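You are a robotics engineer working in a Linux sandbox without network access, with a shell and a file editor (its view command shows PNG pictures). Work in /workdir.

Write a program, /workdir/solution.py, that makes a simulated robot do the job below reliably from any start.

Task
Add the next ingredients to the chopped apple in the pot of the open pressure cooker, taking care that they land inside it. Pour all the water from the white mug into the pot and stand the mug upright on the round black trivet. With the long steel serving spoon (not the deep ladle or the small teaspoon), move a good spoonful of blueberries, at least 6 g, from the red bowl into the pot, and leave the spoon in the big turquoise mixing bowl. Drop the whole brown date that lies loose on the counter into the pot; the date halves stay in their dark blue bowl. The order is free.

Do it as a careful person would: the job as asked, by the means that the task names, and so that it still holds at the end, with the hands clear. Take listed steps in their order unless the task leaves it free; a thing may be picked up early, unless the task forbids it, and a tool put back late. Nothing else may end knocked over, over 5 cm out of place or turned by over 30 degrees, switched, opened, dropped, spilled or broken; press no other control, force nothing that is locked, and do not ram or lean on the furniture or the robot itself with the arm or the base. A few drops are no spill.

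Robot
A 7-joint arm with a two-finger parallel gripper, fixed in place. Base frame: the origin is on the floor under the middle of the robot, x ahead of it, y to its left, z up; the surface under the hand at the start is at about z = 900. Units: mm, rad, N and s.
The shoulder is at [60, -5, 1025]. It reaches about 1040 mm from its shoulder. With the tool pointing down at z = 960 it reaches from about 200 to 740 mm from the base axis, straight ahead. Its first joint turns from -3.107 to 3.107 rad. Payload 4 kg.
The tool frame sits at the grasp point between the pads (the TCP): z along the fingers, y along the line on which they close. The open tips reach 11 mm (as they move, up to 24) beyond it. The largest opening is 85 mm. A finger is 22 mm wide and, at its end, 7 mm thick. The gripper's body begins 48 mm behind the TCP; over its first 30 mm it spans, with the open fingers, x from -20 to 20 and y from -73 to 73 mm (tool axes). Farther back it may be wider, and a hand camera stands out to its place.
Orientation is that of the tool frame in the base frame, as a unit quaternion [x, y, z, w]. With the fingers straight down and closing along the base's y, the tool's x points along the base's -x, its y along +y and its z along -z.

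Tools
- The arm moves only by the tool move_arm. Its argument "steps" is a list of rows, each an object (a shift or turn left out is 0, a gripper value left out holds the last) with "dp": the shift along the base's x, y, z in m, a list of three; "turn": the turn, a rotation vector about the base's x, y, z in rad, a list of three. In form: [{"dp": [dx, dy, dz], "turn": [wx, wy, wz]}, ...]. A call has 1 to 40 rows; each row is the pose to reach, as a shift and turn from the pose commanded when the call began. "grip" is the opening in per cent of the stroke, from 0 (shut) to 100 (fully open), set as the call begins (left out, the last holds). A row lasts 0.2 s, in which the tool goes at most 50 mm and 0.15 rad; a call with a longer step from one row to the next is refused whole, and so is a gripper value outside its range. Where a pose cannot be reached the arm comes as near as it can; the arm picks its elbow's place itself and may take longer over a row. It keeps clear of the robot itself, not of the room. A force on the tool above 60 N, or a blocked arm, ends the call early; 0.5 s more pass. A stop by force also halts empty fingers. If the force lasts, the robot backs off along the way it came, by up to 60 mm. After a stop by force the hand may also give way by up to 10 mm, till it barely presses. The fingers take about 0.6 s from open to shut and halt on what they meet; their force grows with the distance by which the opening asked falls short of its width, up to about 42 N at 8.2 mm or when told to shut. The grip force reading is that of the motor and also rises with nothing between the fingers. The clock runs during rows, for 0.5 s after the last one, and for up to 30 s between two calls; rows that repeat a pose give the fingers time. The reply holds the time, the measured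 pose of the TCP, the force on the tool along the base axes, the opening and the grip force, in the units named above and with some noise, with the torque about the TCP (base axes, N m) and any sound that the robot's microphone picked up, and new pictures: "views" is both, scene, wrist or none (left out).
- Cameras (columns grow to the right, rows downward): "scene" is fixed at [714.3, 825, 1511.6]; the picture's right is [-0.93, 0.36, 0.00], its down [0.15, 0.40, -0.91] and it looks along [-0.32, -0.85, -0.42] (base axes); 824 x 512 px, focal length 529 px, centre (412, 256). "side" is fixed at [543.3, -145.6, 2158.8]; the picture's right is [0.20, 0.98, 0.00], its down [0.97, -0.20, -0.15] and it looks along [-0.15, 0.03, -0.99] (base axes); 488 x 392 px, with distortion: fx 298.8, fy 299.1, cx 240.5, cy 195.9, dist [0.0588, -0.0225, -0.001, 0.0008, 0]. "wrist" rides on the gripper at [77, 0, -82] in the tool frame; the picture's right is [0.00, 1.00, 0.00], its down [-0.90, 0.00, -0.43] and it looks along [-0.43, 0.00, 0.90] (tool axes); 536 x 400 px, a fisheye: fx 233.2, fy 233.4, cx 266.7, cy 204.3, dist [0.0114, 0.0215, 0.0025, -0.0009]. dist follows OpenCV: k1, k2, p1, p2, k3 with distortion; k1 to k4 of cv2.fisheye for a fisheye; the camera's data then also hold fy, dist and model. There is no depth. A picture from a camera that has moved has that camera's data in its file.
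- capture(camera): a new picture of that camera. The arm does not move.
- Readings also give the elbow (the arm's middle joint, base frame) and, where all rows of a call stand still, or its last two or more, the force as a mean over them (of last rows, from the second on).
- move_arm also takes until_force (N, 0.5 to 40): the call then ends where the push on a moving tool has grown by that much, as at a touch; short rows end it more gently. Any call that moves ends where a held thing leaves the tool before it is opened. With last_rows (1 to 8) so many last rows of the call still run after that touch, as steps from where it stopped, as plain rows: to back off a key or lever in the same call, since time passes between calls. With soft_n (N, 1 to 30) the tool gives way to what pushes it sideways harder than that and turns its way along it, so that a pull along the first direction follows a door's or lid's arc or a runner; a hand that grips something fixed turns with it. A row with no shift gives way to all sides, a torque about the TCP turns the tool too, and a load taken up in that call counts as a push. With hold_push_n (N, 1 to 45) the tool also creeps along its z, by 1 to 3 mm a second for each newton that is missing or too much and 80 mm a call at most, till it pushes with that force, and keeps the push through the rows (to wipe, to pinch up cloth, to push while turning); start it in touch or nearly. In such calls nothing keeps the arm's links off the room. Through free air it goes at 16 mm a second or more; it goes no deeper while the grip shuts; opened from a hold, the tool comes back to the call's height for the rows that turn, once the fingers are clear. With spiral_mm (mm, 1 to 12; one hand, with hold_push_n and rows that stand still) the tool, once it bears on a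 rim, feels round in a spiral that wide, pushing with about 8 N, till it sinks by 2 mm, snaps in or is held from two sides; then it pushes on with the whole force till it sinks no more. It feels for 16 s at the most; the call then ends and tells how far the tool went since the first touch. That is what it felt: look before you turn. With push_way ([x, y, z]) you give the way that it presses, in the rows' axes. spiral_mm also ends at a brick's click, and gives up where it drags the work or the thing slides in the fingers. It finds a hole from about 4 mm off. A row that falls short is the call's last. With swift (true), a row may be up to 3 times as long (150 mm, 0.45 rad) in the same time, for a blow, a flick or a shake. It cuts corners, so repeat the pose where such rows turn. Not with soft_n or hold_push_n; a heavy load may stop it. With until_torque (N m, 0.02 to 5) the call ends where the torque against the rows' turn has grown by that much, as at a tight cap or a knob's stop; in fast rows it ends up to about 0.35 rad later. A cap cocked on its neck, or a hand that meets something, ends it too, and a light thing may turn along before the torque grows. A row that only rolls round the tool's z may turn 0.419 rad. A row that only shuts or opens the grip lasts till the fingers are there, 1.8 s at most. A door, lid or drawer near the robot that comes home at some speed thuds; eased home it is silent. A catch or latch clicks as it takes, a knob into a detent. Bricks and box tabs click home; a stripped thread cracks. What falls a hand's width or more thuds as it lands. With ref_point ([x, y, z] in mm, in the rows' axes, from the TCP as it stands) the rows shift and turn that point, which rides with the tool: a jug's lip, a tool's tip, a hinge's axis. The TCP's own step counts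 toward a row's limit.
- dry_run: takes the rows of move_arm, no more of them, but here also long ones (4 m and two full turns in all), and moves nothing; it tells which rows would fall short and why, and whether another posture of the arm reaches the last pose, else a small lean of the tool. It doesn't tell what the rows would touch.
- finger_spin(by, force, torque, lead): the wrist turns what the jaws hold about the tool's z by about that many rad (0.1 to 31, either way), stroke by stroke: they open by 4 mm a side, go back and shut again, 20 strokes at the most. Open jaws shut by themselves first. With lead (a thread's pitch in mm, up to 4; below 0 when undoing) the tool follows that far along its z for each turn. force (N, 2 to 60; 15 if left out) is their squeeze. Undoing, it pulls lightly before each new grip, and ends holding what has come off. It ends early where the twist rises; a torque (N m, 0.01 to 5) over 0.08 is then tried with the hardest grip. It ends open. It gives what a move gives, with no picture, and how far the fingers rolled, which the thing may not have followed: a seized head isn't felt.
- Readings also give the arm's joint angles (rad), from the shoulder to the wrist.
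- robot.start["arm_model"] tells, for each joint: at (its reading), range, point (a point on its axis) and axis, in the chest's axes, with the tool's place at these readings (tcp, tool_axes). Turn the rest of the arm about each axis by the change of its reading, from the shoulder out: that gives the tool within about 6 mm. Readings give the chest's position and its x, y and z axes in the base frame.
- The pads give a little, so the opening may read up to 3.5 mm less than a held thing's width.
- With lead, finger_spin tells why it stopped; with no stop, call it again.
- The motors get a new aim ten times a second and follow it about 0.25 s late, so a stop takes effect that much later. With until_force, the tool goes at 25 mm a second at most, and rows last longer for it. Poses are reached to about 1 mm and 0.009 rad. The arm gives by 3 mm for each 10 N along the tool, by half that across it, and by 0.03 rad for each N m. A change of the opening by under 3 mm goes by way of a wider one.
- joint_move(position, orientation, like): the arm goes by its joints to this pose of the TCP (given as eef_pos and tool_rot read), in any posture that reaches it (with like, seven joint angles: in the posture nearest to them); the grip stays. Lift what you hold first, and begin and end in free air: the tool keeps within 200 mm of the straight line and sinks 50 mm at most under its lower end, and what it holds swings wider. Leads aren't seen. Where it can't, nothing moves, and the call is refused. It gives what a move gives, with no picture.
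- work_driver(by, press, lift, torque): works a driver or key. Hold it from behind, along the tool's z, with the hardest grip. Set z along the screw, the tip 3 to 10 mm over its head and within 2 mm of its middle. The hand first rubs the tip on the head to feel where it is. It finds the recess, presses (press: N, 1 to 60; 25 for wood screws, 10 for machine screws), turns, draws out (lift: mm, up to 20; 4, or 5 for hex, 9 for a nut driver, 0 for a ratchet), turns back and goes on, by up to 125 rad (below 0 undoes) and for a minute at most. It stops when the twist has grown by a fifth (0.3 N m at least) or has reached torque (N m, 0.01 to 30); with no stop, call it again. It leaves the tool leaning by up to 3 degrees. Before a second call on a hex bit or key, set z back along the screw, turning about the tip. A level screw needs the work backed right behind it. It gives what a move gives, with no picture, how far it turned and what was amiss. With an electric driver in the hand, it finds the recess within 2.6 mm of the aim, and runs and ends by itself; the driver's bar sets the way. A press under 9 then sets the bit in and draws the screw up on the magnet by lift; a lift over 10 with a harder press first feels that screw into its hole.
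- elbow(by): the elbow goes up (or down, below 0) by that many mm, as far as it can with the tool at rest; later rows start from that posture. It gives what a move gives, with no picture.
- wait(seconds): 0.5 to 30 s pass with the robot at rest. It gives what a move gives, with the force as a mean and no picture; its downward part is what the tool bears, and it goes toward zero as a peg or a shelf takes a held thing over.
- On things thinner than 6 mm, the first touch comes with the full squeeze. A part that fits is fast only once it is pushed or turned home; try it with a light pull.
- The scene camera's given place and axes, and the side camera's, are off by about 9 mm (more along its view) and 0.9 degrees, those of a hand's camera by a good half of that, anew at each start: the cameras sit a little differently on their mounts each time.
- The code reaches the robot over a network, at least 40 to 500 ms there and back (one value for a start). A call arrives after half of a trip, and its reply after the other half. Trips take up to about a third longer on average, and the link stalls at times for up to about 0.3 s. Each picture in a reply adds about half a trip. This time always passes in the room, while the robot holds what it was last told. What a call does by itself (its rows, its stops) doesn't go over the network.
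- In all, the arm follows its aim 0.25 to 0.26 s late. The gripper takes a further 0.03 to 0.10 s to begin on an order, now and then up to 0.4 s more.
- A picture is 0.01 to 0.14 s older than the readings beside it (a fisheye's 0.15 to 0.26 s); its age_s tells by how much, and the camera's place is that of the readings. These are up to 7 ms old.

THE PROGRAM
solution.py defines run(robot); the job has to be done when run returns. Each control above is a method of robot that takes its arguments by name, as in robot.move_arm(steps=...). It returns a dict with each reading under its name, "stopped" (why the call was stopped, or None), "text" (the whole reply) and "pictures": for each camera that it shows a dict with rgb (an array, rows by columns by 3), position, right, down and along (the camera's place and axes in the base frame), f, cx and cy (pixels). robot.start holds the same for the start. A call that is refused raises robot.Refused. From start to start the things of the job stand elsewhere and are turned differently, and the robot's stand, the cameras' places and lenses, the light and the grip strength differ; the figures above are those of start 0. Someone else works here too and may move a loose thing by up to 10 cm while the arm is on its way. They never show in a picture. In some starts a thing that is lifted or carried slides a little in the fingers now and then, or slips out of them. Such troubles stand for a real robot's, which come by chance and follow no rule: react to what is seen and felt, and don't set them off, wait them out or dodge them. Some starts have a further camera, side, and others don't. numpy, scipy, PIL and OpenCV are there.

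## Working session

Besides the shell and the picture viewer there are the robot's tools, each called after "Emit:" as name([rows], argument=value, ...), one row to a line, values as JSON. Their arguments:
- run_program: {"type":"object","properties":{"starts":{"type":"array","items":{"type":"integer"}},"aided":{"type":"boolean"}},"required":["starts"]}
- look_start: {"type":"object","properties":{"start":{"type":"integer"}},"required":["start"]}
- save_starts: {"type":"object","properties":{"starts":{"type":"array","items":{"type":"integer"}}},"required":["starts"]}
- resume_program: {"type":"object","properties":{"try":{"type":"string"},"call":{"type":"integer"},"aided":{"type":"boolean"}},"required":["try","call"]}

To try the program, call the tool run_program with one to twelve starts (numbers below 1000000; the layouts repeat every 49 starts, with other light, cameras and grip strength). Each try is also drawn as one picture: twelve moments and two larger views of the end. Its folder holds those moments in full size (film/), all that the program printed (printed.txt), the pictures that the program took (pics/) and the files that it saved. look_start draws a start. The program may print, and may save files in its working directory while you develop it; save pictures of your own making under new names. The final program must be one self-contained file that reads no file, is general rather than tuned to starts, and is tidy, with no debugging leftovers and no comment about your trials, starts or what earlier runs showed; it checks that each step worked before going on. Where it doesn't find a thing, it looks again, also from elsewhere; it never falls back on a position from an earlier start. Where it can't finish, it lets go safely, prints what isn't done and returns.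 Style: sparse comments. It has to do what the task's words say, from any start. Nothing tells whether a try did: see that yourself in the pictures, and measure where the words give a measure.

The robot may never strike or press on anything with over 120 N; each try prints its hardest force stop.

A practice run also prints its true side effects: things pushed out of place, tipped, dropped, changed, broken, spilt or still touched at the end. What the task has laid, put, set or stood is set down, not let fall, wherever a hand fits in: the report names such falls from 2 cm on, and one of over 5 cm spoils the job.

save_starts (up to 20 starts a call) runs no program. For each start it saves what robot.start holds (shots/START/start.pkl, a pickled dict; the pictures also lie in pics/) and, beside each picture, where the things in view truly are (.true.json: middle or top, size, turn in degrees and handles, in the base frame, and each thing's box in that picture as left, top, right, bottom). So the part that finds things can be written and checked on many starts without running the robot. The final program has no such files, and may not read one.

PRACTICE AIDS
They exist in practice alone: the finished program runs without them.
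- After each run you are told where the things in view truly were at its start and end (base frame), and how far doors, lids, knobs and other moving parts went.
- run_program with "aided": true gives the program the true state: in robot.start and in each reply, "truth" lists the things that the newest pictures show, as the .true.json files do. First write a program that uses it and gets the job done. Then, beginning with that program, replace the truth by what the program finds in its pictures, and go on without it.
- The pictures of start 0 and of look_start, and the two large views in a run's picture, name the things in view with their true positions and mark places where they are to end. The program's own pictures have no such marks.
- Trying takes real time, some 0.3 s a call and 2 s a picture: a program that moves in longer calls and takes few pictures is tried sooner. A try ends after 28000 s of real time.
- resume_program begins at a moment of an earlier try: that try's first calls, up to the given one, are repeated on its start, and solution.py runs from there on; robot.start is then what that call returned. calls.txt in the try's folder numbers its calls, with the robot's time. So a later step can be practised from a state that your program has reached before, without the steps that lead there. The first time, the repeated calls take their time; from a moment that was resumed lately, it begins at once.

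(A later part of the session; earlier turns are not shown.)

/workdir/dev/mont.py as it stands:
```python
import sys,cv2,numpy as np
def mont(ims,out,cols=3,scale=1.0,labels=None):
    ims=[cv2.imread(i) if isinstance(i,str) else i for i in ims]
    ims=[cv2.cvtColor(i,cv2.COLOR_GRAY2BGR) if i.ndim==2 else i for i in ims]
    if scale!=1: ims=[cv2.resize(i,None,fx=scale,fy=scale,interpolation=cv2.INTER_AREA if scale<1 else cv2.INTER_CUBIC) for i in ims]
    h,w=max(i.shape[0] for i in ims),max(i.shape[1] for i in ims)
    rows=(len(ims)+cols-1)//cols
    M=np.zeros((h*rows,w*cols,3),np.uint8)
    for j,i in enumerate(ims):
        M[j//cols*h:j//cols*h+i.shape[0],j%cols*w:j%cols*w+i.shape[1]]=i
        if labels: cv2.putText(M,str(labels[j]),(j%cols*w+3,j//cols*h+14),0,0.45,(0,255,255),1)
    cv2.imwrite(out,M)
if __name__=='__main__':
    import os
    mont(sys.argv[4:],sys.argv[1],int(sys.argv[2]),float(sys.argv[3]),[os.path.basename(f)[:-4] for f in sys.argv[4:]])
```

```bash
cd /workdir; cat dev/p5.py
```

```text
# ---------------------------------------------------------------- the job

class Trouble(Exception):
    pass


class NoWay(Trouble):
    pass


def need(value, trouble, kind=Trouble):
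    if not value:
        raise kind(trouble)
    return value


# opening round the thing, those to try on it (a date is soft), the widths it may have, and the least slide that is acted on
Grasp = namedtuple('Grasp', 'opening squeezes least most play')
GRASPS = {'date': Grasp(DATE_OPENING, [21, 19, 17], 16, 34, None), 'spoon': Grasp(SPOON_OPENING, [0], 5, 22, 5),
          'mug': Grasp(85, [0], 68, 83, 7)}
# places to look from: azimuth, radius, height, turn of the heading, lean
LOOK_ROUND = [(a, 400, 350, 0, 20) for a in (60, 25, -10, -45, -80)] + [(a, 400, 350, 0, 50) for a in (-45, 0, 45)]
LOOK_AGAIN = [(a, 340, 400, 0, 5) for a in (-100, -60, -20, 20, 60)] + [(a, 380, 420, 0, 42) for a in (80, 20, -20, -70)]
# berries to move; one weighs about half a gram
SPOONFUL = 16


class Cook:
    def __init__(self, robot):
        self.robot, self.arm = robot, Arm(robot)
        self.room = Room(self.arm)
        self.mount = np.zeros(6)
        self.load, self.filled = None, False
        self.view, self.origin, self.way_in = None, None, []
        self.on_spoon, self.in_pot, self.full_weight = 0, 0, None

    # moving

    def holds(self, name, force=1.0):
        return GRASPS[name].least < self.arm.width < GRASPS[name].most and self.arm.reply['finger_force'] > force

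    def check(self, free=True):
        if not free:
            self.arm.wait(0.6)
        if self.load and not self.holds(self.load.name):
            name, self.load, self.filled = self.load.name, None, False
            self.room.places[name] = Place(at(self.arm.p, COUNTER), 0, 0)
            raise Trouble('the %s slipped out' % name)
        need(free, 'the arm was stopped')

    def move(self, poses, speed=120.0, spin=0.45, **options):
        self.check(self.arm.move(poses, speed, spin, **options))

    def feel(self, poses, force=2.5):
        """Move gently; true if something was touched on the way."""
        free = self.arm.move(poses, 25, 0.25, ramp=0, until_force=force)
        if not free:
            self.arm.wait(0.6)
        self.check()
        return not free

    def travel(self, pose, then=()):
        if apart(pose, self.arm.pose) > 40:
            poses = need(self.room.route(pose, self.load), 'there is no free way', NoWay)
            if self.filled and self.arm.reaches(poses + list(then)):
                return self.move(poses, hold=1)
            if poses[0][0][2] > self.arm.p[2] + 2:
                self.move(poses[:1])
            self.arm.raise_elbow()
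            for hop in self.arm.hops(poses[:-1]):
                self.check(self.arm.jump(*hop))
        self.move([pose], hold=1)

    def back_out(self):
        """Return along the way by which the hand came to a thing."""
        poses, self.way_in = self.way_in, []
        if poses:
            nearest = np.argmin([apart(pose, self.arm.pose) for pose in poses])
            self.move(poses[max(nearest - 1, 0)::-1], 90, hold=1)

    # looking

    def picture(self):
        held = [load_points(self.load)] if self.load else []
        self.view = View(self.robot.capture(camera='wrist')['pictures']['wrist'], self.mount, self.arm.width, held)
        self.robot.note(self)  # DEV
        return self.view

    def sweep(self, stops):
        views = []
        for azimuth, radius, height, heading, lean in stops:
            lean = angles(self.load.grip[1])[1] if self.filled else rad(lean)
            pose = at(self.arm.shoulder + radius * flat(rad(azimuth)), COUNTER + height), tool(rad(azimuth + heading), lean)
            with suppress(NoWay):
                if self.room.places:
                    self.travel(pose)
                else:
                    self.check(self.arm.jump(*pose))
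                    self.arm.wait(0.5)
                views.append(self.picture())
        return views or [self.picture()]

    def locate(self, views, name, centre=None, reach=None):
        if centre is None:
            centre, reach = at(self.arm.shoulder, COUNTER), 950 if name == 'pot' else 800
        place = search(views, name, centre, reach)
        if place:
            if len(views) == 1:
                place = refine(views[0], name, place)
            finder = {'mug': mug_handle, 'pot': cooker_lid}.get(name)
            self.room.places[name] = finder(views, place) if finder else place
            self.robot.seen(name, self.room.places[name])  # DEV
        return place

    def survey(self):
        """Look over the counter, calibrate the camera on these views, and locate everything."""
        views = []
        for stops in (LOOK_ROUND, LOOK_AGAIN):
            views += self.sweep(stops)
            pot = search(views, 'pot', at(self.arm.shoulder, COUNTER), 950)
            if pot:
                a = np.degrees(self.arm.azimuth(pot.p))
                views += self.sweep([(a - 45, 450, 250, 75, 15), (a - 25, 360, 250, 0, 0), (a - 30, 420, 250, -75, 15)])
                agreeing = calibrate(views, self.mount)
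                self.robot.say('calib', agreeing, self.mount.round(5))  # DEV
                if all([self.locate(views, name) for name in SHAPES]) and agreeing > 150:
                    return
        need('pot' in self.room.places, 'the pot was not found')

    def find(self, name):
        """Look for a thing where it was last seen, then from elsewhere, and then all over the counter."""
        self.robot.tag = 'find ' + name  # DEV
        for attempt in range(3):
            if attempt == 2 or name not in self.room.places:
                need(self.locate(self.sweep(LOOK_AGAIN), name), 'the %s was not found' % name)
            with suppress(NoWay):
                pose = need(self.room.viewpoint(name, self.load), 'there is no viewpoint', NoWay).poses[0]
                self.room.tried.append(pose)
                self.travel(pose)
                if self.locate([self.picture()], name, self.room.places[name].p, 140):
                    self.room.tried.pop()
                    return
        raise Trouble('the %s was not found' % name)

    def confirm(self, name, leeway=8):
        """A thing's place in a new picture, or None if it is not where it was."""
        old = self.room.places[name]
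        new = refine(self.picture(), name, old)
        self.robot.seen(name, new)  # DEV
        return new if new.score > 0.3 and gap(new.p, old.p) < leeway else None

    def note_slide(self):
        """Correct the grip and the way ahead if the last picture shows the load to have slid; gives how far it has."""
        old = self.load
        new = old and old.name in RIMS and refit(self.view, old, self.arm.pose)
        if old and old.name in RIMS: self.robot.held(old, new or old, self.arm.pose, refit.score)  # DEV
        slide = np.linalg.norm(load_points(new) - load_points(old), axis=1).max() if new else 0
        if new and slide > GRASPS[old.name].play:
            self.load = new
            self.way_in[:] = [compose(compose(pose, inverse(old.grip)), new.grip) for pose in self.way_in]
        return slide

    def approach(self, name, planner):
        """Go to the start of a plan for a thing and look again from there; gives the plan's poses."""
        if not self.load or name not in self.room.places:
            self.find(name)
        for _ in range(4):
            poses = need(planner(), 'there is no room at the ' + name).poses
            self.robot.tag = 'near ' + name  # DEV
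            self.travel(poses[0], poses[1:])
            place = self.confirm(name)
            if place:
                change = compose(frame(place), inverse(frame(self.room.places[name])))
                self.room.places[name] = place
                self.way_in = [compose(change, pose) for pose in poses]
            if self.note_slide() < 25 and place:
                return self.way_in
            self.way_in = []
            if not place:
                self.find(name)
        raise Trouble('the %s is not where it was' % name)

    # handling

    def take(self, name):
        self.arm.grip(GRASPS[name].opening)
        poses = self.approach(name, getattr(self.room, 'take_' + name))
        self.robot.tag = 'take ' + name  # DEV
        for pose in poses[1:]:
            self.feel([pose])
            need(self.confirm(name), 'the %s was moved' % name)
            need(np.linalg.norm(self.arm.p - pose[0]) < 4, 'something is in the way at the ' + name)
        for width in GRASPS[name].squeezes:
            self.arm.grip(width)
            if self.holds(name, 3.0):
                break
        need(self.holds(name), 'the %s was missed' % name)
        self.origin = self.room.places.pop(name)
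        p, R = compose(inverse(frame(self.origin)), self.arm.pose)
        heading, lean, _ = angles(R)
        heading *= name == 'mug'
        grip = at(flat(heading) * (p @ flat(heading)), p[2]), tool(heading, lean)
        self.load = Load(name, grip, grip)
        self.filled, self.way_in = name == 'mug', []
        self.move([shifted(self.arm.pose, 40 * UP)], 60, hold=1)
        if name in RIMS:
            self.picture()
            self.note_slide()

    def let_go(self):
        """Open on a load that has been set down, and lift the hand off it."""
        name, self.load, self.filled, self.way_in = self.load.name, None, False, []
        self.arm.grip(GRASPS[name].opening)
        back = -flat(angles(self.arm.R)[0]) * (name == 'mug')
        self.move([shifted(self.arm.pose, d * back + z * UP) for d, z in ((42, 8), (60, 110))], 70, hold=1)

    def put_back(self):
        """Set the load down where it was taken, or else on what lies below it."""
        name = self.load.name
        pose = compose(frame(self.origin), self.load.grip)
        with suppress(Trouble):
            self.back_out()
            self.travel(shifted(pose, 60 * UP))
        if self.load:
            self.feel([(at(self.arm.p, pose[0][2] - 3), self.arm.R)], 3)
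            self.room.places[name] = self.origin
            self.let_go()

    # the steps

    def brown_in_pot(self):
        return share(self.view, 'brown', self.room.places['pot'].p + APPLE_HEIGHT * UP, 85)

    def drop_date(self):
        poses = self.approach('pot', lambda: self.room.drop_date(self.load))
        self.robot.tag = 'drop'  # DEV
        before = self.brown_in_pot()
        if self.arm.move(poses[1:], 120, 0.45, hold=1):
            self.arm.grip(DATE_OPENING)
        else:
            self.arm.wait(0.6)
            need(not self.holds('date'), 'the arm was stopped')
        self.load = None
        self.back_out()
        self.picture()
        self.robot.say('DATE', before, self.brown_in_pot())  # DEV
        if self.brown_in_pot() < before + 0.008:
            need(not self.locate(self.sweep(LOOK_AGAIN), 'date'), 'the date missed the pot')
            print('The date does not show among the apple, but it is not on the counter.')

    def berries_on_spoon(self):
        self.picture()
        self.note_slide()
        count = count_berries(self.view, compose(self.arm.pose, inverse(self.load.grip)))
        self.robot.say('COUNT', count)  # DEV
        return count

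    def scoop(self):
        poses = self.approach('red bowl', lambda: self.room.scoop(self.load))
        self.robot.tag = 'scoop'  # DEV
        for part in (poses[1:3], poses[3:4]):
            self.move(part, 80, hold=1)
            need(self.confirm('red bowl', 12), 'the red bowl was moved')
        self.feel(poses[4:5])
        self.move(poses[5:], 45, 0.4, hold=1)
        self.filled, self.way_in = True, []
        self.robot.tag = 'count'  # DEV
        self.on_spoon = self.berries_on_spoon()

    def spoon_berries(self):
        for _ in range(3):
            if not self.filled or self.in_pot + self.on_spoon < SPOONFUL:
                self.scoop()
        for _ in range(3):
            poses = self.approach('pot', lambda: self.room.tip_spoon(self.load))
            self.robot.tag = 'tip'  # DEV
            self.move(poses[1:3], 80)
            self.move(poses[3:], 80, 0.35, hold=4)
            self.back_out()
            left = self.berries_on_spoon()
            self.in_pot, self.on_spoon = self.in_pot + self.on_spoon - left, left
            if not left:
                break
        self.filled = False
        need(self.in_pot >= SPOONFUL, 'too few berries are in the pot')

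    def lay_spoon(self):
        poses = self.approach('mixing bowl', lambda: self.room.lay_spoon(self.load))
        self.robot.tag = 'lay'  # DEV
        for i in (1, 2):
            self.move(poses[i:i + 1], 60, hold=1)
            need(self.confirm('mixing bowl', 12), 'the mixing bowl was moved')
            self.note_slide()
        self.feel(poses[3:])
        p, R = compose(self.arm.pose, inverse(self.load.grip))
        self.room.clutter += [(*(p + s * R[:, 0])[:2], 0, 15, (p + s * R[:, 0])[2] + 10 - COUNTER) for s in range(-134, 0, 20)]
        self.let_go()
        bare = share(self.picture(), 'teal', self.room.places['mixing bowl'].p + 15 * UP, 70)
        self.robot.say('LAID', bare)  # DEV
        need(0.5 < bare < 0.93, 'the spoon is not in the mixing bowl')

    def pour_water(self):
        poses = self.approach('pot', lambda: self.room.pour(self.load))
        self.robot.tag = 'pour'  # DEV
        self.full_weight = self.full_weight or self.arm.weigh()
        self.move(poses[1:3], 80, 0.3)
        self.move(poses[3:8], 80, 0.18)
        self.move(poses[8:], 80, 0.3)
        self.arm.wait(7)
        self.picture()  # DEV
        self.back_out()
        weight = self.arm.weigh()
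        self.robot.say('WEIGHT', self.full_weight, weight)  # DEV
        need(weight < self.full_weight - 0.5, 'the mug has not become lighter')
        self.filled = False

    def stand_mug(self):
        poses = self.approach('trivet', lambda: self.room.stand_mug(self.load))
        self.robot.tag = 'stand'  # DEV
        self.move(poses[1:3], 100, hold=1)
        self.picture()
        self.note_slide()
        need(self.feel([shifted(poses[-1], -15 * UP)], 3), 'the mug did not meet the trivet')
        middle = self.room.places['trivet'].p
        showing = search([self.picture()], 'trivet', middle, 120, 0.25)
        need(not showing or gap(showing.p, middle) < 35, 'the trivet was moved')
        self.let_go()
        if not self.locate([self.picture()], 'trivet', middle, 140):
            self.find('trivet')
        top = self.room.places['trivet'].p + TRIVET_HEIGHT * UP
        mug = self.locate([self.view], 'mug', top, 140)
        need(mug and gap(mug.p, top) < 45, 'the mug does not stand on the trivet')

    def attempt(self, name, step):
        """Do a step with a thing in the hand, taking it up again if need be; true if the step worked."""
        for _ in range(5):
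            try:
                self.room.tried += self.way_in[:1]
                if self.way_in and not self.load:
                    self.arm.grip(GRASPS[name].opening)
                self.back_out()
                if not self.load:
                    self.take(name)
                step()
                return True
            except (Trouble, self.robot.Refused) as trouble:
                print('Trouble:', trouble)
                self.robot.say('TROUBLE', trouble)  # DEV
                self.picture()  # DEV
        return False


def run(robot):
    robot = Spy(robot)  # DEV
    cook = Cook(robot)
    jobs = {'date': [(cook.drop_date, 'drop the date into the pot')],
            'spoon': [(cook.spoon_berries, 'spoon blueberries into the pot'), (cook.lay_spoon, 'leave the spoon in the mixing bowl')],
            'mug': [(cook.pour_water, 'pour the water into the pot'), (cook.stand_mug, 'stand the mug on the trivet')]}
    try:
        cook.survey()
        for name, steps in 2 * list(jobs.items()):
            while steps and cook.attempt(name, steps[0][0]):
                steps.pop(0)
            if cook.load:
                cook.put_back()
        cook.back_out()
    except (Trouble, robot.Refused) as trouble:
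        print('Trouble:', trouble)
    finally: robot.save()  # DEV
    left = [what for steps in jobs.values() for _, what in steps]
    print('Not done: ' + '; '.join(left) if left else 'All done.')
```

```bash
cd /workdir; cat dev/p2.py dev/p3.py
```

```text
# ---------------------------------------------------------------- pictures

WOOD = np.array([130.0, 85.0, 52.0])


def tone(rgb, name):
    """How much each pixel has a kind of colour, from 0 to 1."""
    def above(value, low, high):
        return np.clip((value - low) / (high - low), 0, 1)
    r, g, b = np.moveaxis(np.log((cv2.GaussianBlur(rgb, (0, 0), 0.7) + 6) / (WOOD + 6)), -1, 0).astype(np.float32)
    light, red, blue = 0.4 * r + 0.6 * g, r - g, b - g
    grey = above(0.8 * blue - red, 0.18, 0.48)
    plain = grey * above(red, -1.1, -0.7) * above(blue, -0.15, 0.1)
    dark = above(-light, 0.45, 0.95)
    black = above(-light, 0.2, 0.9) * above(-red, -0.2, 0.0)
    return {
        'foreign': lambda: np.maximum.reduce([grey, above(red, 0.12, 0.32), dark, above(-red, 0.15, 0.3), above(-blue, 0.25, 0.5)]),
        'white': lambda: plain * above(light, -0.35, 0.25),
        'steel': lambda: np.maximum(plain, above(-light, 0.7, 1.1) * above(-red, -0.15, 0.0)),
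        'iron': lambda: plain * above(-light, -0.25, 0.1),
        'black': lambda: black,
        'light': lambda: 1 - black,
        'red': lambda: above(red, 0.5, 1.0),
        'teal': lambda: above(-red, 0.8, 1.3) * above(blue, -0.2, 0.05),
        'brown': lambda: above(red, -0.08, 0.15) * above(-red, -1.3, -1.0) * above(red - light, 0.15, 0.75),
        'apple': lambda: above(-blue, -0.2, -0.05) * above(light, -0.3, 0.1) * above(-red, 0.05, 0.2),
    }[name]().astype(np.float32)


class View:
    """One picture with its camera. mount is the camera's turn (rad) and shift (mm) on its mount, in its own axes."""

    def __init__(self, picture, mount, width=85.0, held=()):
        self.picture, self.mount = picture, mount
        self.given = np.column_stack([picture['right'], picture['down'], picture['along']])
        self.focal = np.array([picture['f'], picture.get('fy', picture['f'])])
        self.centre = np.array([picture['cx'], picture['cy']])
        self.k = np.r_[1, picture['dist']][::-1]
        self.rgb = picture['rgb'].astype(np.float32)
        self.open = self.unblocked(width, held)
        self.tones = {}
        self.balance()

    def pose(self):
        return self.picture['position'] + self.given @ self.mount[3:], self.given @ turn(self.mount[:3])

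    def lens(self, c):
        r = np.hypot(c[..., 0], c[..., 1]) + 1e-9
        theta = np.arctan2(r, c[..., 2])
        return c[..., :2] * (theta * np.polyval(self.k, theta ** 2) / r)[..., None] * self.focal + self.centre

    def project(self, points):
        origin, axes = self.pose()
        return self.lens((points - origin) @ axes)

    def on_plane(self, pixels, z):
        xy = (np.asarray(pixels, float) - self.centre) / self.focal
        r = np.hypot(xy[..., 0], xy[..., 1]) + 1e-9
        theta = r
        for _ in range(8):
            theta = r / np.polyval(self.k, theta ** 2)
        origin, axes = self.pose()
        ray = np.concatenate([xy * (np.sin(theta) / r)[..., None], np.cos(theta)[..., None]], -1) @ axes.T
        return origin + ray * ((z - origin[2]) / np.minimum(ray[..., 2], -1e-3))[..., None]

    def unblocked(self, width, held):
        """Pixels that show the room and not the hand, what it holds or the lens's dark edge."""
        mask = np.zeros(self.rgb.shape[:2], np.uint8)
        cv2.circle(mask, tuple(int(c) for c in self.centre), int(1.1 * self.focal[0]), 1, -1)
        for points in [box_points(box, 12) for box in hand_boxes(width)[:5]] + list(held):
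            pixels = self.lens((points - CAMERA_AT) @ CAMERA_AXES)
            cv2.fillConvexPoly(mask, cv2.convexHull(np.clip(pixels, -999, 999).astype(np.int32)), 0)
        return cv2.erode(mask, np.ones((19, 19), np.uint8)).astype(np.float32)

    def balance(self):
        """Scale the colours so that the counter's wood has the same colour in every picture."""
        r, g, b = np.moveaxis(cv2.GaussianBlur(self.rgb, (0, 0), 1.5) + 2, -1, 0)
        wood = (self.open > 0) & (r > 1.15 * g) & (r < 2.1 * g) & (g > 1.12 * b) & (g < 2.4 * b) & (r > 40)
        if wood.sum() > 500:
            self.rgb *= (WOOD / np.median(self.rgb[wood], axis=0)).astype(np.float32)

    def tone(self, name):
        if name not in self.tones:
            self.tones[name] = tone(self.rgb, name)
        return self.tones[name]

    def sample(self, image, points):
        pixels = self.project(points).astype(np.float32)
        return cv2.remap(image, pixels[..., 0], pixels[..., 1], cv2.INTER_LINEAR)


def grid(centre, half, step, z):
    a = np.arange(-round(half / step), round(half / step) + 1) * step
    x, y = np.meshgrid(centre[0] + a, centre[1] + a, indexing='ij')
    return np.dstack([x, y, np.full_like(x, z)])


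def peak_offset(score, i, j):
    def vertex(a, b, c):
        return 0.5 * (a - c) / min(a - 2 * b + c, -1e-9)
    return np.array([vertex(*score[i - 1:i + 2, j]), vertex(*score[i, j - 1:j + 2])])


def calibrate(views, mount):
    """Fit the mount so that the counter's grain lies at the same place in all views; gives how many patches agree."""
    step, half = 1.5, 22
    middle = np.mean([v.picture['position'] for v in views], axis=0)
    points = grid(middle, 640, step, COUNTER)
    for reach in (14, 3):
        maps = []
        for v in views:
            steep = np.hypot(*(points - v.pose()[0]).T[:2]).T < 1.2 * (v.pose()[0][2] - COUNTER)
            good = v.sample(v.open * (v.tone('foreign') < 0.6), points) * steep > 0.99
            good = cv2.erode(good.astype(np.uint8), np.ones((7, 7), np.uint8)).astype(np.float32)
            grey = v.sample(np.log(v.rgb[..., 0] + v.rgb[..., 1] + 10), points) * good
            fine, broad = (cv2.GaussianBlur(grey, (0, 0), s) / (cv2.GaussianBlur(good, (0, 0), s) + 1e-6) for s in (1.3, 6))
            maps.append(((fine - broad) * good, cv2.blur(good, (2 * half + 1,) * 2)))
        pairs = []
        for a in range(len(views)):
            for b in range(a):
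                pixels = []
                edge = half + reach
                for i, j in np.argwhere(np.minimum(maps[a][1], maps[b][1])[edge:-edge:30, edge:-edge:30] > 0.9) * 30 + edge:
                    score = cv2.matchTemplate(maps[b][0][i - edge:i + edge + 1, j - edge:j + edge + 1],
                                              maps[a][0][i - half:i + half + 1, j - half:j + half + 1], cv2.TM_CCOEFF_NORMED)
                    m, n = np.unravel_index(score.argmax(), score.shape)
                    if score[m, n] > 0.45 and 0 < m < 2 * reach and 0 < n < 2 * reach:
                        shift = (np.array([m, n]) - reach + peak_offset(score, m, n)) * step
                        pixels.append([views[a].project(points[i, j]), views[b].project(points[i, j] + at(shift, 0))])
                if pixels:
                    pairs.append((views[a], views[b], np.array(pixels)))

        def misfit(x):
            mount[:] = x
            errors = [(a.on_plane(px[:, 0], COUNTER) - b.on_plane(px[:, 1], COUNTER))[:, :2].ravel() for a, b, px in pairs]
            return np.concatenate(errors + [x / [0.02, 0.02, 0.02, 10, 10, 10]])
        for scale in (3.0, 0.6):
            fit = least_squares(misfit, mount.copy(), loss='cauchy', f_scale=scale, x_scale=[0.003] * 3 + [1] * 3)
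            mount[:] = fit.x
    return int((np.abs(fit.fun) < 1).sum()) // 2


# ---------------------------------------------------------------- the things: sizes in mm, heights above the counter

MUG_RADIUS, MUG_HEIGHT, TRIVET_HEIGHT, POT_HEIGHT, APPLE_HEIGHT, SPOON_TIP = 39.0, 95.0, 18.0, 225.0, 155.0, 134.0


def spoon_half_width(s):
    handle = np.interp(s, [-134, -129, -100, -37, 35, 48, 56], [3, 8.5, 9, 6.5, 4, 5, 10], 0, 0)
    bowl = 28.1 * np.sqrt(np.clip(1 - ((s - 89) / np.where(s < 89, 37.5, 45)) ** 2, 0, 1))
    return np.maximum(handle, bowl)


def spoon_height(s):
    return np.interp(s, [-134, -100, -70, 0, 35, 55], [1, 2, 5, 16.5, 21, 19.5])


def outline(x, y, z):
    """Points of a closed, counter-clockwise outline and their outward normals."""
    points = np.column_stack(np.broadcast_arrays(x, y, z)).astype(float)
    along = np.roll(points, -1, 0) - np.roll(points, 1, 0)
    normals = np.cross(along, UP)
    return points, normals / np.linalg.norm(normals, axis=1, keepdims=True)


def oval(a, b, z, n=72):
    t = np.arange(n) * 2 * np.pi / n
    return outline(a * np.cos(t), b * np.sin(t), z)


def spoon_outline(first=-SPOON_TIP, inset=0.0):
    s = np.r_[-134, -132, np.arange(-128, 50, 6), 89 + np.cos(np.linspace(2.7, 0.1, 22)) * np.linspace(37.5, 45, 22)]
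    s = s[s >= first]
    w, z = spoon_half_width(s), spoon_height(s)
    points, normals = outline(np.r_[s, s[::-1]], np.r_[-w, w[::-1]], np.r_[z, z[::-1]])
    return points - inset * normals, normals


def ring(inner, outer, stretch=1.0):
    return lambda x, y: (np.hypot(x / stretch, y) >= inner) & (np.hypot(x / stretch, y) <= outer)


def spoon_part(first, last):
    return lambda x, y: (np.abs(y) < spoon_half_width(x)) & (x >= first) & (x <= last)


def spoon_border(x, y):
    def within(margin):
        return (np.abs(y) < spoon_half_width(x * SPOON_TIP / (SPOON_TIP + margin)) + margin) & (np.abs(x) < SPOON_TIP + margin)
    return within(14) & ~within(4)


# height and size of the top, turns to try, (colour, weight, area) of its look, colour inside its edge, that edge, least score
Shape = namedtuple('Shape', 'z size turns areas edge_tone edge least')
SHAPES = {
    'mug': Shape(MUG_HEIGHT, 52, [0], [('white', 1, ring(32, 39)), ('steel', 0.3, ring(0, 25)), ('white', -0.3, ring(0, 20)),
                                       ('white', -0.8, ring(42, 50))], 'white', oval(39.3, 39.3, MUG_HEIGHT), 0.45),
    'date': Shape(10, 38, rad(np.arange(0, 180, 15)), [('brown', 1, ring(0, 11.5, 1.75)), ('brown', -0.7, ring(15, 21, 1.6)),
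                                                       ('foreign', -1, ring(15, 21, 1.6))], 'brown', oval(21.5, 12.3, 10, 36), 0.3),
    'spoon': Shape(14, 150, rad(np.arange(0, 360, 4)), [('steel', 0.55, spoon_part(-134, 50)), ('steel', 0.45, spoon_part(50, 134)),
                                                        ('foreign', -1, spoon_border)], 'steel', spoon_outline(), 0.45),
    'trivet': Shape(15, 106, [0], [('iron', 0.8, ring(82, 90)), ('iron', 0.3, ring(0, 80)), ('iron', -1, ring(94, 104))],
                    'iron', oval(89.5, 89.5, 15), 0.45),
    'red bowl': Shape(54, 100, [0], [('red', 1, ring(72, 86)), ('red', -0.5, ring(0, 30)), ('red', -0.7, ring(90, 99))],
                      'red', oval(87, 87, 54), 0.5),
    'mixing bowl': Shape(85, 120, [0], [('teal', 1, ring(70, 104)), ('teal', -0.7, ring(108, 118))], 'teal', oval(105, 105, 85), 0.5),
    'pot': Shape(POT_HEIGHT, 118, [0], [('black', 1, ring(102, 116)), ('black', -0.7, ring(0, 98)), ('apple', 0.5, ring(0, 85))],
                 'light', oval(99, 99, POT_HEIGHT), 0.35),
}
Place = namedtuple('Place', 'p yaw score')


def tone_maps(views, names, points):
    """Colours at the points, averaged over the views that show them, steep views counting most."""
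    total, weight = 0, 0
    for v in views:
        ray = v.pose()[0] - points
        layers = v.sample(np.dstack([v.open] + [v.tone(n) for n in names]), points)
        w = (layers[..., :1] > 0.99) * (ray[..., 2:] ** 2 / (ray ** 2).sum(-1, keepdims=True)) ** 2
        total, weight = total + w * layers[..., 1:], weight + w
    return (total / (weight + 1e-6)).astype(np.float32), weight[..., 0]


def search(views, name, centre, reach, least=None):
    """The best match of a thing's look within reach of the centre and standing at its height, or None."""
    shape = SHAPES[name]
    step = 3.0 if reach > 300 else 2.0
    points = grid(centre, reach + shape.size, step, centre[2] + shape.z)
    names = sorted({area[0] for area in shape.areas})
    maps = tone_maps(views, names, points)[0]
    local = grid([0, 0], shape.size, step, 0)
    n = len(local) // 2
    points = points[n:-n, n:-n]
    far = np.hypot(points[..., 0] - centre[0], points[..., 1] - centre[1]) > reach
    best = Place(None, 0, -1)
    for yaw in shape.turns:
        x, y, _ = np.moveaxis(local @ rz(yaw), -1, 0)
        pattern = np.zeros(x.shape + (len(names),), np.float32)
        for colour, weight, area in shape.areas:
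            pattern[..., names.index(colour)] += weight * area(x, y) / area(x, y).sum()
        score = cv2.matchTemplate(maps.reshape(maps.shape[:2] + (-1,)), pattern, cv2.TM_CCORR) - far
        if score.max() > best.score:
            best = Place(at(points[np.unravel_index(score.argmax(), score.shape)], centre[2]), yaw, float(score.max()))
    return best if best.score >= (least or shape.least) else None


def edge_score(view, colour, points, normals, blur):
    """How much stronger a colour is just inside an outline than just outside it."""
    pixels = view.project(points)
    across = view.project(points + normals) - pixels
    across *= blur / (np.linalg.norm(across, axis=1, keepdims=True) + 1e-9)

    def read(image, where):
        return ndimage.map_coordinates(image, where.T[::-1], order=1)
    seen = read(view.open, pixels)
    step = read(view.tone(colour), pixels - across) - read(view.tone(colour), pixels + across)
    return (step * seen).sum() / max(seen.sum(), 0.4 * len(seen))


def contrast(view, image, points, normals, blur):
    """How clear an edge of any colour lies along each of several outlines."""
    pixels = view.project(points)
    across = view.project(points + normals) - pixels
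    across *= blur / np.linalg.norm(across, axis=-1, keepdims=True)
    inner, outer = (cv2.remap(image, (pixels + side * across).astype(np.float32), None, cv2.INTER_LINEAR) for side in (-1, 1))
    return np.tanh(np.linalg.norm(inner - outer, axis=-1)).mean(-1)


def climb(score, steps, blurs=(4.0, 1.8)):
    x = np.zeros(len(steps))
    for blur in blurs:
        simplex = x + np.vstack([np.zeros(len(x)), np.diag(steps) * blur / 4])
        result = minimize(lambda x: -score(x, blur), x, method='Nelder-Mead',
                          options={'initial_simplex': simplex, 'xatol': 0.02, 'fatol': 1e-4, 'maxfev': 300})
        x = result.x
    return x, -result.fun


def refine(view, name, place):
    """Move a thing's outline onto its edge in the picture."""
    shape = SHAPES[name]
    points, normals = shape.edge
    turning = len(shape.turns) > 1

    def pose(x):
        return place.p + at(x, 0), place.yaw + (x[2] / shape.size if turning else 0)

    def score(x, blur):
        p, yaw = pose(x)
        R = rz(yaw)
        return edge_score(view, shape.edge_tone, p + points @ R.T, normals @ R.T, blur)
    x, best = climb(score, [3.0] * (2 + turning))
    return Place(*pose(x), best)


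def best_bearing(views, colour, place, inside, outside):
    """The turn about a place that brings the inside points onto a colour and the outside points off it."""
    yaws = rad(np.arange(0, 360, 2))
    turns = Rotation.from_rotvec(np.outer(yaws, UP)).as_matrix()
    score = 0
    for sign, points in ((1, inside), (-1, outside)):
        maps, weight = tone_maps(views, [colour], place.p + np.einsum('aij,nj->ani', turns, points))
        seen = weight > 0
        score = score + sign * (maps[..., 0] * seen).sum(1) / np.maximum(seen.sum(1), 0.3 * len(points))
    score = ndimage.uniform_filter1d(score, 3, mode='wrap')
    return place._replace(yaw=yaws[score.argmax()])


def mug_handle(views, mug):
    x, z = np.array([46, 52, 58, 64, 69, 72]), np.array([84, 85, 84, 79, 70, 58])

    def strips(*offsets):
        return np.vstack([np.column_stack([x, 0 * x + y, z]) for y in offsets])
    return best_bearing(views, 'white', mug, strips(-4, 0, 4), strips(-14, -11, 11, 14))


def cooker_lid(views, pot):
    def disc(*radii):
        y, z, _ = np.vstack([oval(r, r, 0, 36)[0] for r in radii]).T
        return np.column_stack([140 + 0.17 * z, y, 328 + z])
    return best_bearing(views, 'white', pot, disc(40, 80, 100, 112), disc(132, 145))


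def share(view, colour, centre, radius):
    """The share of a level disc that has a colour, so far as the picture shows the disc."""
    points = grid(centre, radius, 2.0, centre[2])
    seen = view.sample(view.open, points) * (np.linalg.norm(points - centre, axis=-1) < radius)
    return float((view.sample(view.tone(colour), points) * seen).sum() / max(seen.sum(), 1))


def count_berries(view, spoon):
    """How many berries show in the bowl of a spoon with this pose. Their mirror images in the steel are darker."""
    points = grid([91, 0], 45, 0.5, 17)
    s, y, _ = np.moveaxis(points, -1, 0)
    rgb = cv2.GaussianBlur(view.sample(view.rgb, spoon[0] + points @ spoon[1].T), (0, 0), 1.2)
    r, g, b = np.moveaxis(rgb + 6, -1, 0)
    purple = np.clip((np.sqrt(r * b) / g - 1.1) / 0.15, 0, 1) * np.clip(rgb.mean(-1) / 20 - 1, 0, 1)
    purple = cv2.GaussianBlur(purple * ((np.abs(y) < spoon_half_width(s) - 3) & (s > 58) & (s < 132)), (0, 0), 4)
    count = 0
    while purple.max() > 0.25:
        cv2.circle(purple, cv2.minMaxLoc(purple)[3], 16, 0, -1)
        count += 1
    return count
```

```bash
cd /workdir; cat dev/c9.py dev/dbg.py dev/el.py dev/lg.sh dev/look.py; ls runs | tail -20
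```

```text
exec(open('/workdir/dev/off.py').read())
from summ import truth
class Rb: pass
NAMES={'mug':'mug','spoon':'serving spoon','date':'date','trivet':'trivet','mixing bowl':'mixing bowl','red bowl':'blueberry bowl','pot':'inner pot'}
def room(s):
    rb=Rb(); rb.start=pickle.load(open(f'shots/{s}/start.pkl','rb')); A=Arm(rb); T=truth(s); R=Room(A)
    for n,tn in NAMES.items():
        t=T[tn]; R.places[n]=Place(at(t['centre'],900)-(19*flat(rad(t['yaw'])) if n=='mug' else 0),rad(t['yaw']),1)
    return R
def d(R,plan,i=-1):
    if not plan: return '     NONE      '
    p,Q=plan.poses[i]; h,l,b=np.degrees(angles(Q))
    return 'c%4.1f h%4d l%3d'%(plan.cost,np.degrees(wrap(rad(h)-R.arm.azimuth(p))),l)
if __name__=='__main__':
  for s in range(39):
    R=room(s); t0=time.time(); o=f'{s:2d}'
    def L(n,pl): return Load(n,compose(inverse(frame(R.places[n])),pl.poses[-1]))
    a=R.take_date(); o+=' D '+d(R,a)
    if a: o+='|'+d(R,R.drop_date(L('date',a)))
    del R.places['date']
    a=R.take_spoon(); o+=' S '+d(R,a)
    if a: l=L('spoon',a); o+='|'+d(R,R.scoop(l))[:11]+'|'+d(R,R.tip_spoon(l),2)[:11]+'|'+d(R,R.lay_spoon(l))[:11]
    del R.places['spoon']
    a=R.take_mug(); o+=' M '+d(R,a)
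    if a: l=L('mug',a); o+=' a%4d|'%np.degrees(angles(l.grip[1])[0])+d(R,R.pour(l),1)[:11]+'|'+d(R,R.stand_mug(l))[:11]
    print(o,'%.0fs'%(time.time()-t0))


import pickle, time
class Spy:
    """dev only: logs every call"""
    def __init__(s, robot):
        s._r = robot; s.start = robot.start; s.Refused = robot.Refused; s.log = []; s.shots = []; s.tag = ''; s.last = robot.start
        s.truth = {}
        for t in robot.start.get('truth') or []: s.truth[t['name']] = t
    def __getattr__(s, name):
        def call(**kw):
            try: r = getattr(s._r, name)(**kw)
            except s.Refused as e: s.say('REFUSED', name, e); raise
            for t in r.get('truth') or []: s.truth[t['name']] = t
            if 'eef_pos' in r: s.last = r
            s.log.append((name, s.tag, kw, {k: v for k, v in r.items() if k not in ('pictures', 'truth')}))
            for c, pic in (r.get('pictures') or {}).items():
                s.shots.append(dict(pic, cam=c, tag=s.tag, call=len(s.log), eef=s.last['eef_pos'], quat=s.last['tool_rot'], width=s.last['width'], truth=r.get('truth')))
            if name == 'dry_run': s.say('  dry', r['text'])
            if name not in ('capture', 'dry_run'):
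                extra = [l for l in r['text'].split('\n') if l.split(':')[0] not in ('time_s','eef_pos','tool_rot','wrist_force','moment','width','finger_force','joint angles','elbow','chest position','chest axes','mean force',"joints allow a turn about the tool's z of")]
                h, l, b = np.degrees(angles(Rotation.from_quat(r['tool_rot']).as_matrix()))
                s.say('  #%d %s t%.0f p%s h%.0f l%.0f b%.0f F%s M%s w%s f%s q%s %s' % (len(s.log), name[:4], r['time_s'], r['eef_pos'], h, l, b, r['wrist_force'], r['moment'], r['width'], r['finger_force'], np.round(r['joint angles'], 1).tolist(), ' | '.join(extra)))
            return r
        return call
    def say(s, *a):
        with open('log.txt', 'a') as f: print(*a, file=f)
    def save(s):
        st = dict(s.start)
        pickle.dump(dict(shots=s.shots, log=s.log, start=st), open('data.pkl', 'wb'))
    def seen(s, name, place):
        tn = {'spoon': 'serving spoon', 'red bowl': 'blueberry bowl', 'pot': 'inner pot'}.get(name, name); t = s.truth.get(tn); e = ''
        if t:
            c = at(t['centre'], 0) - (19 * flat(rad(t['yaw'])) if name == 'mug' else 0)
            e = 'err %s dyaw %.0f' % ((place.p - c)[:2].round(1), np.degrees(wrap(place.yaw - rad(t['yaw']))))
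        s.say('SEEN', s.tag, name, place.p.round(1), 'yaw %.0f score %.2f' % (np.degrees(place.yaw), place.score), e)
    def note(s, cook):
        if cook.load: s.shots[-1].update(grip=tuple(cook.load.grip), load=cook.load.name)
        s.shots[-1]['mount'] = cook.mount.copy(); s.shots[-1]['places'] = {n: tuple(p) for n, p in cook.room.places.items()}
    def held(s, old, new, pose, score):
        slide = np.linalg.norm(load_points(new) - load_points(old), axis=1).max()
        t = s.truth.get({'spoon': 'serving spoon'}.get(old.name, old.name)); e = ''
        for load in (old, new):
            p, R = compose(pose, inverse(load.grip)); c = p + R @ ([19, 0, 47.5] if load.name == 'mug' else [0, 0, 10.8])
            if t: e += ' | %s dtilt %.0f' % ((np.array(t['centre']) - c).round(0), t['tilt'] - np.degrees(np.arccos(R[2, 2])))
        s.shots[-1]['fit'] = tuple(new.grip)
        s.say('HELD', s.tag, old.name, 'score %.2f slide %.1f' % (score, slide), e)
import pickle,sys,numpy as np
for run in sys.argv[1:]:
    d=pickle.load(open(f'/workdir/runs/{run}/data.pkl','rb'))
    R=[(r['elbow'][2],i+1,t,r['elbow'],np.round(r['joint angles'],1).tolist()) for i,(n,t,k,r) in enumerate(d['log']) if 'elbow' in r]
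    print(run,min(R)[1:],'date f',[(r['width'],r['finger_force']) for n,t,k,r in d['log'] if t=='take date' and 'width' in r and r['width']<30][:3])
# lg.sh run first last
sed -n "${2:-1},${3:-999}p" /workdir/runs/$1/log.txt | sed -E 's/ move / /; s/, /,/g; s/ q\[[^]]*\]//' | cut -c1-${4:-200}
# look.py out run... : berries after scoop, spoon after tip, mug at end of pour, last picture
import sys,pickle; sys.path.insert(0,'/workdir/dev')
from mont import mont
import numpy as np, cv2
ims=[];L=[]
for r in sys.argv[2:]:
    S=pickle.load(open(f'/workdir/runs/{r}/data.pkl','rb'))['shots']
    def last(tag,k=-1):
        c=[s for s in S if s['tag']==tag]; return c[k] if c else S[0]
    pre=[s for s in S if s['tag']=='near pot' and s.get('load')=='spoon'] or [S[0]]
    for s,(y,x,n) in [(last('drop'),(50,160,220)),(pre[-1],(30,187,160)),(last('tip'),(10,157,220)),(last('lay'),(0,117,300)),(last('pour'),(150,157,220)),(last('stand'),(80,137,260))]:
        im=((s['rgb'][y:y+n,x:x+n,::-1]/255.)**0.65*255).astype('u1')
        ims.append(cv2.resize(im,(300,300),interpolation=cv2.INTER_CUBIC)); L.append('%s %d'%(r,s['call']))
mont(ims,'/workdir/v/'+sys.argv[1]+'.png',6,1,L)
012_start0
012_start4
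013_start4
014_start12
014_start3
014_start6
014_start8
015_start12
016_start12
016_start23
016_start6
017_start1
017_start10
017_start11
017_start13
017_start2
017_start5
018_start10
018_start13
018_start2
```

```bash
cd /workdir; grep -n "leant\|hardest press" runs/017_start2/log.txt | cut -c1-300; grep -n "near mug\|take mug\|REFUSED\|TROUBLE" runs/017_start2/log.txt | head -20; grep -E "^  #|REFUSED|dry" runs/017_start2/log.txt | tail -62 | sed -E 's/ F\[[^]]*\] M\[[^]]*\]//; s/, /,/g' | cut -c1-170
```

```text
178:  #162 move t362 p[436.0, -29.4, 1030.4] h41 l55 b-0 F[0.2, 0.3, -3.0] M[-0.01, 0.05, -0.03] w78.8 f29.4 q[1.9, -1.7, 0.4, 2.3, -1.8, -1.6, 2.7] the upper arm leant on something, up to 22 N
180:  #164 move t365 p[437.2, -27.6, 1023.2] h41 l55 b-2 F[0.5, 0.6, -3.7] M[-0.05, 0.04, -0.01] w78.8 f29.7 q[2.0, -1.7, 0.4, 2.3, -1.8, -1.6, 2.7] the upper arm leant on something, up to 68 N | hardest press of base, trunk or arm so far: 67 N | stops so far: 1 | stopped in row 4: the arm was block
181:  #165 wait t367 p[437.3, -27.8, 1023.7] h41 l55 b-2 F[-0.6, 0.1, -2.9] M[-0.03, 0.02, 0.02] w78.8 f29.3 q[1.9, -1.7, 0.4, 2.3, -1.8, -1.6, 2.7] hardest press of base, trunk or arm so far: 67 N | stops so far: 1
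182:  #167 move t368 p[437.2, -27.9, 1023.8] h41 l55 b-2 F[-0.1, 0.0, 0.1] M[-0.01, 0.02, 0.02] w85.4 f0.2 q[1.9, -1.7, 0.4, 2.3, -1.8, -1.6, 2.7] hardest press of base, trunk or arm so far: 67 N | stops so far: 1
183:  #168 move t372 p[391.7, -66.7, 1134.9] h41 l55 b-2 F[0.7, -0.1, -0.5] M[-0.03, -0.01, 0.0] w85.4 f0.1 q[1.8, -1.5, 0.3, 2.1, -2.1, -1.7, 2.8] hardest press of base, trunk or arm so far: 67 N | stops so far: 1
11:REFUSED joint_move it found no way there; nothing moved
62:REFUSED joint_move it found no way there; nothing moved
127:SEEN near mug mug [ 460.3 -552.6  900. ] yaw 304 score 0.38 err [ 1.9 -0.4] dyaw 0
129:SEEN take mug mug [ 459.8 -551.7  900. ] yaw 304 score 0.39 err [1.4 0.5] dyaw 0
131:SEEN take mug mug [ 458.7 -554.4  900. ] yaw 304 score 0.72 err [ 0.3 -2.1] dyaw 0
134:HELD take mug mug score 0.68 slide 3.0  | [-0.  1. -0.] dtilt -0 | [ 1. -0. -2.] dtilt -0
142:TROUBLE the arm was stopped
157:REFUSED joint_move it found no way there; nothing moved
160:REFUSED joint_move it found no way there; nothing moved
163:REFUSED joint_move it found no way there; nothing moved
166:REFUSED joint_move it found no way there; nothing moved
169:REFUSED joint_move it found no way there; nothing moved
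172:REFUSED joint_move it found no way there; nothing moved
  #97 join t212 p[235.8,120.4,1093.4] h13 l8 b-0 w10.3 f30.0 q[0.6,-0.3,-0.0,2.0,0.1,1.4,-0.5] 
  #98 move t214 p[234.6,120.7,1093.7] h12 l7 b0 w10.3 f29.9 q[0.6,-0.3,-0.0,2.0,0.0,1.4,-0.5] 
  #100 move t217 p[271.9,125.8,1050.7] h13 l-10 b0 w10.3 f29.2 q[0.6,-0.0,0.1,1.9,-0.0,1.5,-0.2] 
  #102 move t220 p[274.4,126.8,1012.1] h13 l-11 b-0 w10.3 f30.4 q[0.6,0.0,0.1,2.0,-0.0,1.3,-0.2] 
  #104 move t222 p[275.4,127.8,987.1] h13 l-10 b-0 w10.3 f29.7 q[0.6,0.1,0.1,2.0,-0.1,1.2,-0.2] 
  #105 move t223 p[275.5,128.1,986.3] h13 l-11 b-0 w33.3 f0.1 q[0.6,0.1,0.1,2.0,-0.1,1.2,-0.2] 
  #106 move t226 p[276.0,126.7,1096.6] h13 l-11 b-0 w33.8 f0.1 q[0.6,-0.0,0.1,1.7,-0.0,1.6,-0.2] 
  #108 move t228 p[276.1,126.7,1096.4] h13 l-11 b-0 w85.1 f0.0 q[0.6,-0.0,0.1,1.7,-0.0,1.6,-0.2] 
  #109 join t231 p[503.9,-112.6,1111.9] h-31 l3 b-0 w85.1 f0.0 q[-0.2,0.3,0.0,1.3,0.0,1.5,-0.3] 
  #110 join t234 p[474.5,-452.4,1125.0] h-64 l13 b0 w85.1 f0.0 q[-0.8,0.6,0.0,0.8,0.0,1.5,-0.3] 
  #111 join t236 p[443.9,-511.4,1126.2] h-69 l15 b-0 w85.1 f0.2 q[-0.9,0.7,0.0,0.7,0.1,1.5,-0.3] 
  #112 move t238 p[443.8,-511.9,1126.4] h-69 l15 b-0 w85.1 f0.0 q[-0.9,0.7,0.0,0.7,0.1,1.5,-0.3] 
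  #114 join t240 p[443.9,-511.8,1126.4] h-69 l15 b-0 w85.1 f0.0 q[-0.9,0.7,0.0,0.7,0.1,1.5,-0.3] 
  #115 join t243 p[434.4,-510.8,1093.2] h-62 l28 b0 w85.1 f0.0 q[-0.9,0.4,0.0,1.3,0.1,1.0,-0.2] 
  #116 join t246 p[425.3,-508.6,1059.5] h-55 l42 b-0 w85.1 f0.0 q[-0.9,0.3,-0.0,1.7,0.0,0.4,-0.0] 
  #117 join t253 p[415.9,-507.0,1025.0] h-47 l55 b-0 w85.1 f0.0 q[-1.1,0.3,-0.0,2.0,-2.2,0.2,2.4] 
  #118 join t254 p[415.8,-507.2,1025.2] h-47 l55 b-0 w85.1 f0.1 q[-1.1,0.3,-0.0,2.0,-2.2,0.2,2.4] 
  #119 move t256 p[415.9,-507.0,1021.3] h-47 l55 b-0 w85.1 f0.0 q[-1.0,0.4,0.0,2.0,-2.2,0.2,2.4] 
  #121 move t259 p[430.3,-520.3,976.2] h-47 l55 b0 w85.1 f0.0 q[-0.9,0.5,0.2,2.0,-2.4,0.4,2.5] 
  #123 move t262 p[458.4,-551.4,970.9] h-47 l55 b0 w85.1 f0.0 q[-0.9,0.6,0.1,1.9,-2.4,0.3,2.5] 
  #125 move t265 p[458.5,-551.0,971.3] h-47 l55 b0 w78.8 f29.4 q[-0.9,0.6,0.1,1.9,-2.4,0.3,2.5] 
  #126 move t267 p[458.1,-551.9,1010.9] h-47 l55 b0 w78.8 f29.7 q[-1.0,0.5,-0.0,1.8,-2.2,0.2,2.3] 
  dry every row is in reach
  #129 move t277 p[657.2,-204.7,1213.5] h4 l55 b-0 w78.8 f29.9 q[-1.4,0.8,-1.8,1.4,-2.1,-0.9,2.9] 
  #131 wait t281 p[657.2,-204.7,1213.7] h4 l55 b-0 w78.8 f29.9 q[-1.4,0.8,-1.8,1.4,-2.1,-0.9,2.9] 
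  #132 move t285 p[806.7,-196.9,1220.7] h4 l51 b-9 w78.8 f29.7 q[-0.7,1.1,-1.9,0.9,-1.5,-1.3,3.1] out of reach,approached as far as the arm can: row 15 (row 15: joint 7 a
  #133 wait t287 p[806.3,-196.6,1220.8] h4 l51 b-9 w78.8 f29.4 q[-0.7,1.1,-1.9,0.9,-1.5,-1.3,3.1] 
  #135 move t291 p[657.4,-205.0,1213.7] h4 l55 b0 w78.8 f30.1 q[-1.2,1.1,-2.2,1.4,-1.6,-1.3,2.7] 
  dry every row is in reach
  #137 move t295 p[676.7,-72.0,1214.2] h-11 l56 b0 w78.8 f29.7 q[-0.9,0.8,-1.9,1.6,-1.5,-1.3,2.1] 
  #139 move t301 p[823.1,-95.9,1223.3] h-12 l50 b16 w78.8 f30.2 q[-0.6,1.0,-1.8,0.9,-1.6,-1.2,2.4] 
  #140 move t310 p[825.1,-122.1,1212.1] h-101 l-53 b71 w78.8 f29.7 q[-0.8,1.4,-2.3,0.7,-2.1,-1.1,2.1] 
  #141 move t311 p[826.4,-126.3,1214.2] h-115 l-69 b69 w78.8 f29.4 q[-0.8,1.4,-2.3,0.7,-2.1,-1.1,2.1] 
  #142 move t314 p[829.1,-152.6,1266.2] h-149 l-108 b42 w78.8 f29.4 q[-0.8,1.6,-2.4,0.8,-2.3,-0.9,1.8] 
  #143 wait t322 p[829.1,-152.5,1266.3] h-149 l-108 b42 w78.8 f29.5 q[-0.8,1.6,-2.4,0.8,-2.3,-0.9,1.8] 
  #145 move t331 p[675.6,-73.2,1214.6] h-11 l55 b0 w78.8 f29.5 q[-0.9,0.8,-1.9,1.6,-1.5,-1.3,2.1] 
  #146 wait t334 p[675.7,-73.3,1214.4] h-11 l55 b0 w78.8 f29.7 q[-0.9,0.8,-1.9,1.6,-1.5,-1.3,2.1] 
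  #147 elbo t337 p[675.4,-73.0,1214.7] h-11 l55 b0 w78.8 f29.4 q[-0.8,0.2,-0.9,1.6,-2.4,-0.6,2.5] out of reach,approached as far as the arm can: row 1
REFUSED joint_move it found no way there; nothing moved
  dry every row is in reach
  #149 move t340 p[596.6,-63.8,1214.1] h-11 l55 b0 w78.8 f29.1 q[-1.0,-0.1,-0.9,1.8,-3.1,-0.4,3.0] 
REFUSED joint_move it found no way there; nothing moved
  dry every row is in reach
  #151 move t346 p[550.7,-107.5,1194.4] h-4 l55 b0 w78.8 f29.7 q[1.1,-0.4,1.0,1.9,-2.3,-0.6,2.6] 
REFUSED joint_move it found no way there; nothing moved
  dry every row is in reach
  #153 move t348 p[500.0,-141.7,1176.8] h4 l55 b0 w78.8 f29.9 q[1.1,-0.8,1.0,2.0,-2.2,-0.7,2.8] 
REFUSED joint_move it found no way there; nothing moved
  dry every row is in reach
  #155 move t351 p[449.3,-168.7,1158.0] h11 l55 b0 w78.8 f29.7 q[1.2,-1.1,0.8,2.0,-2.2,-0.9,2.9] 
REFUSED joint_move it found no way there; nothing moved
  dry every row is in reach
  #157 move t353 p[347.7,-198.9,1120.1] h26 l55 b-0 w78.8 f29.8 q[1.3,-1.5,0.4,2.0,-2.2,-1.6,3.1] 
REFUSED joint_move it found no way there; nothing moved
  dry every row is in reach
  #159 move t356 p[248.9,-193.0,1080.6] h40 l55 b-0 w78.8 f29.8 q[1.5,-1.8,0.1,1.9,-2.4,-2.0,3.1] 
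  #160 move t357 p[249.0,-193.5,1079.5] h40 l55 b-0 w78.8 f29.5 q[1.5,-1.8,0.1,1.9,-2.4,-2.0,3.1] 
  #162 move t362 p[436.0,-29.4,1030.4] h41 l55 b-0 w78.8 f29.4 q[1.9,-1.7,0.4,2.3,-1.8,-1.6,2.7] the upper arm leant on something,up to 22 N
  #164 move t365 p[437.2,-27.6,1023.2] h41 l55 b-2 w78.8 f29.7 q[2.0,-1.7,0.4,2.3,-1.8,-1.6,2.7] the upper arm leant on something,up to 68 N | hardest press of base,trunk
  #165 wait t367 p[437.3,-27.8,1023.7] h41 l55 b-2 w78.8 f29.3 q[1.9,-1.7,0.4,2.3,-1.8,-1.6,2.7] hardest press of base,trunk or arm so far: 67 N | stops so far: 1
  #167 move t368 p[437.2,-27.9,1023.8] h41 l55 b-2 w85.4 f0.2 q[1.9,-1.7,0.4,2.3,-1.8,-1.6,2.7] hardest press of base,trunk or arm so far: 67 N | stops so far: 1
  #168 move t372 p[391.7,-66.7,1134.9] h41 l55 b-2 w85.4 f0.1 q[1.8,-1.5,0.3,2.1,-2.1,-1.7,2.8] hardest press of base,trunk or arm so far: 67 N | stops so far: 1
```

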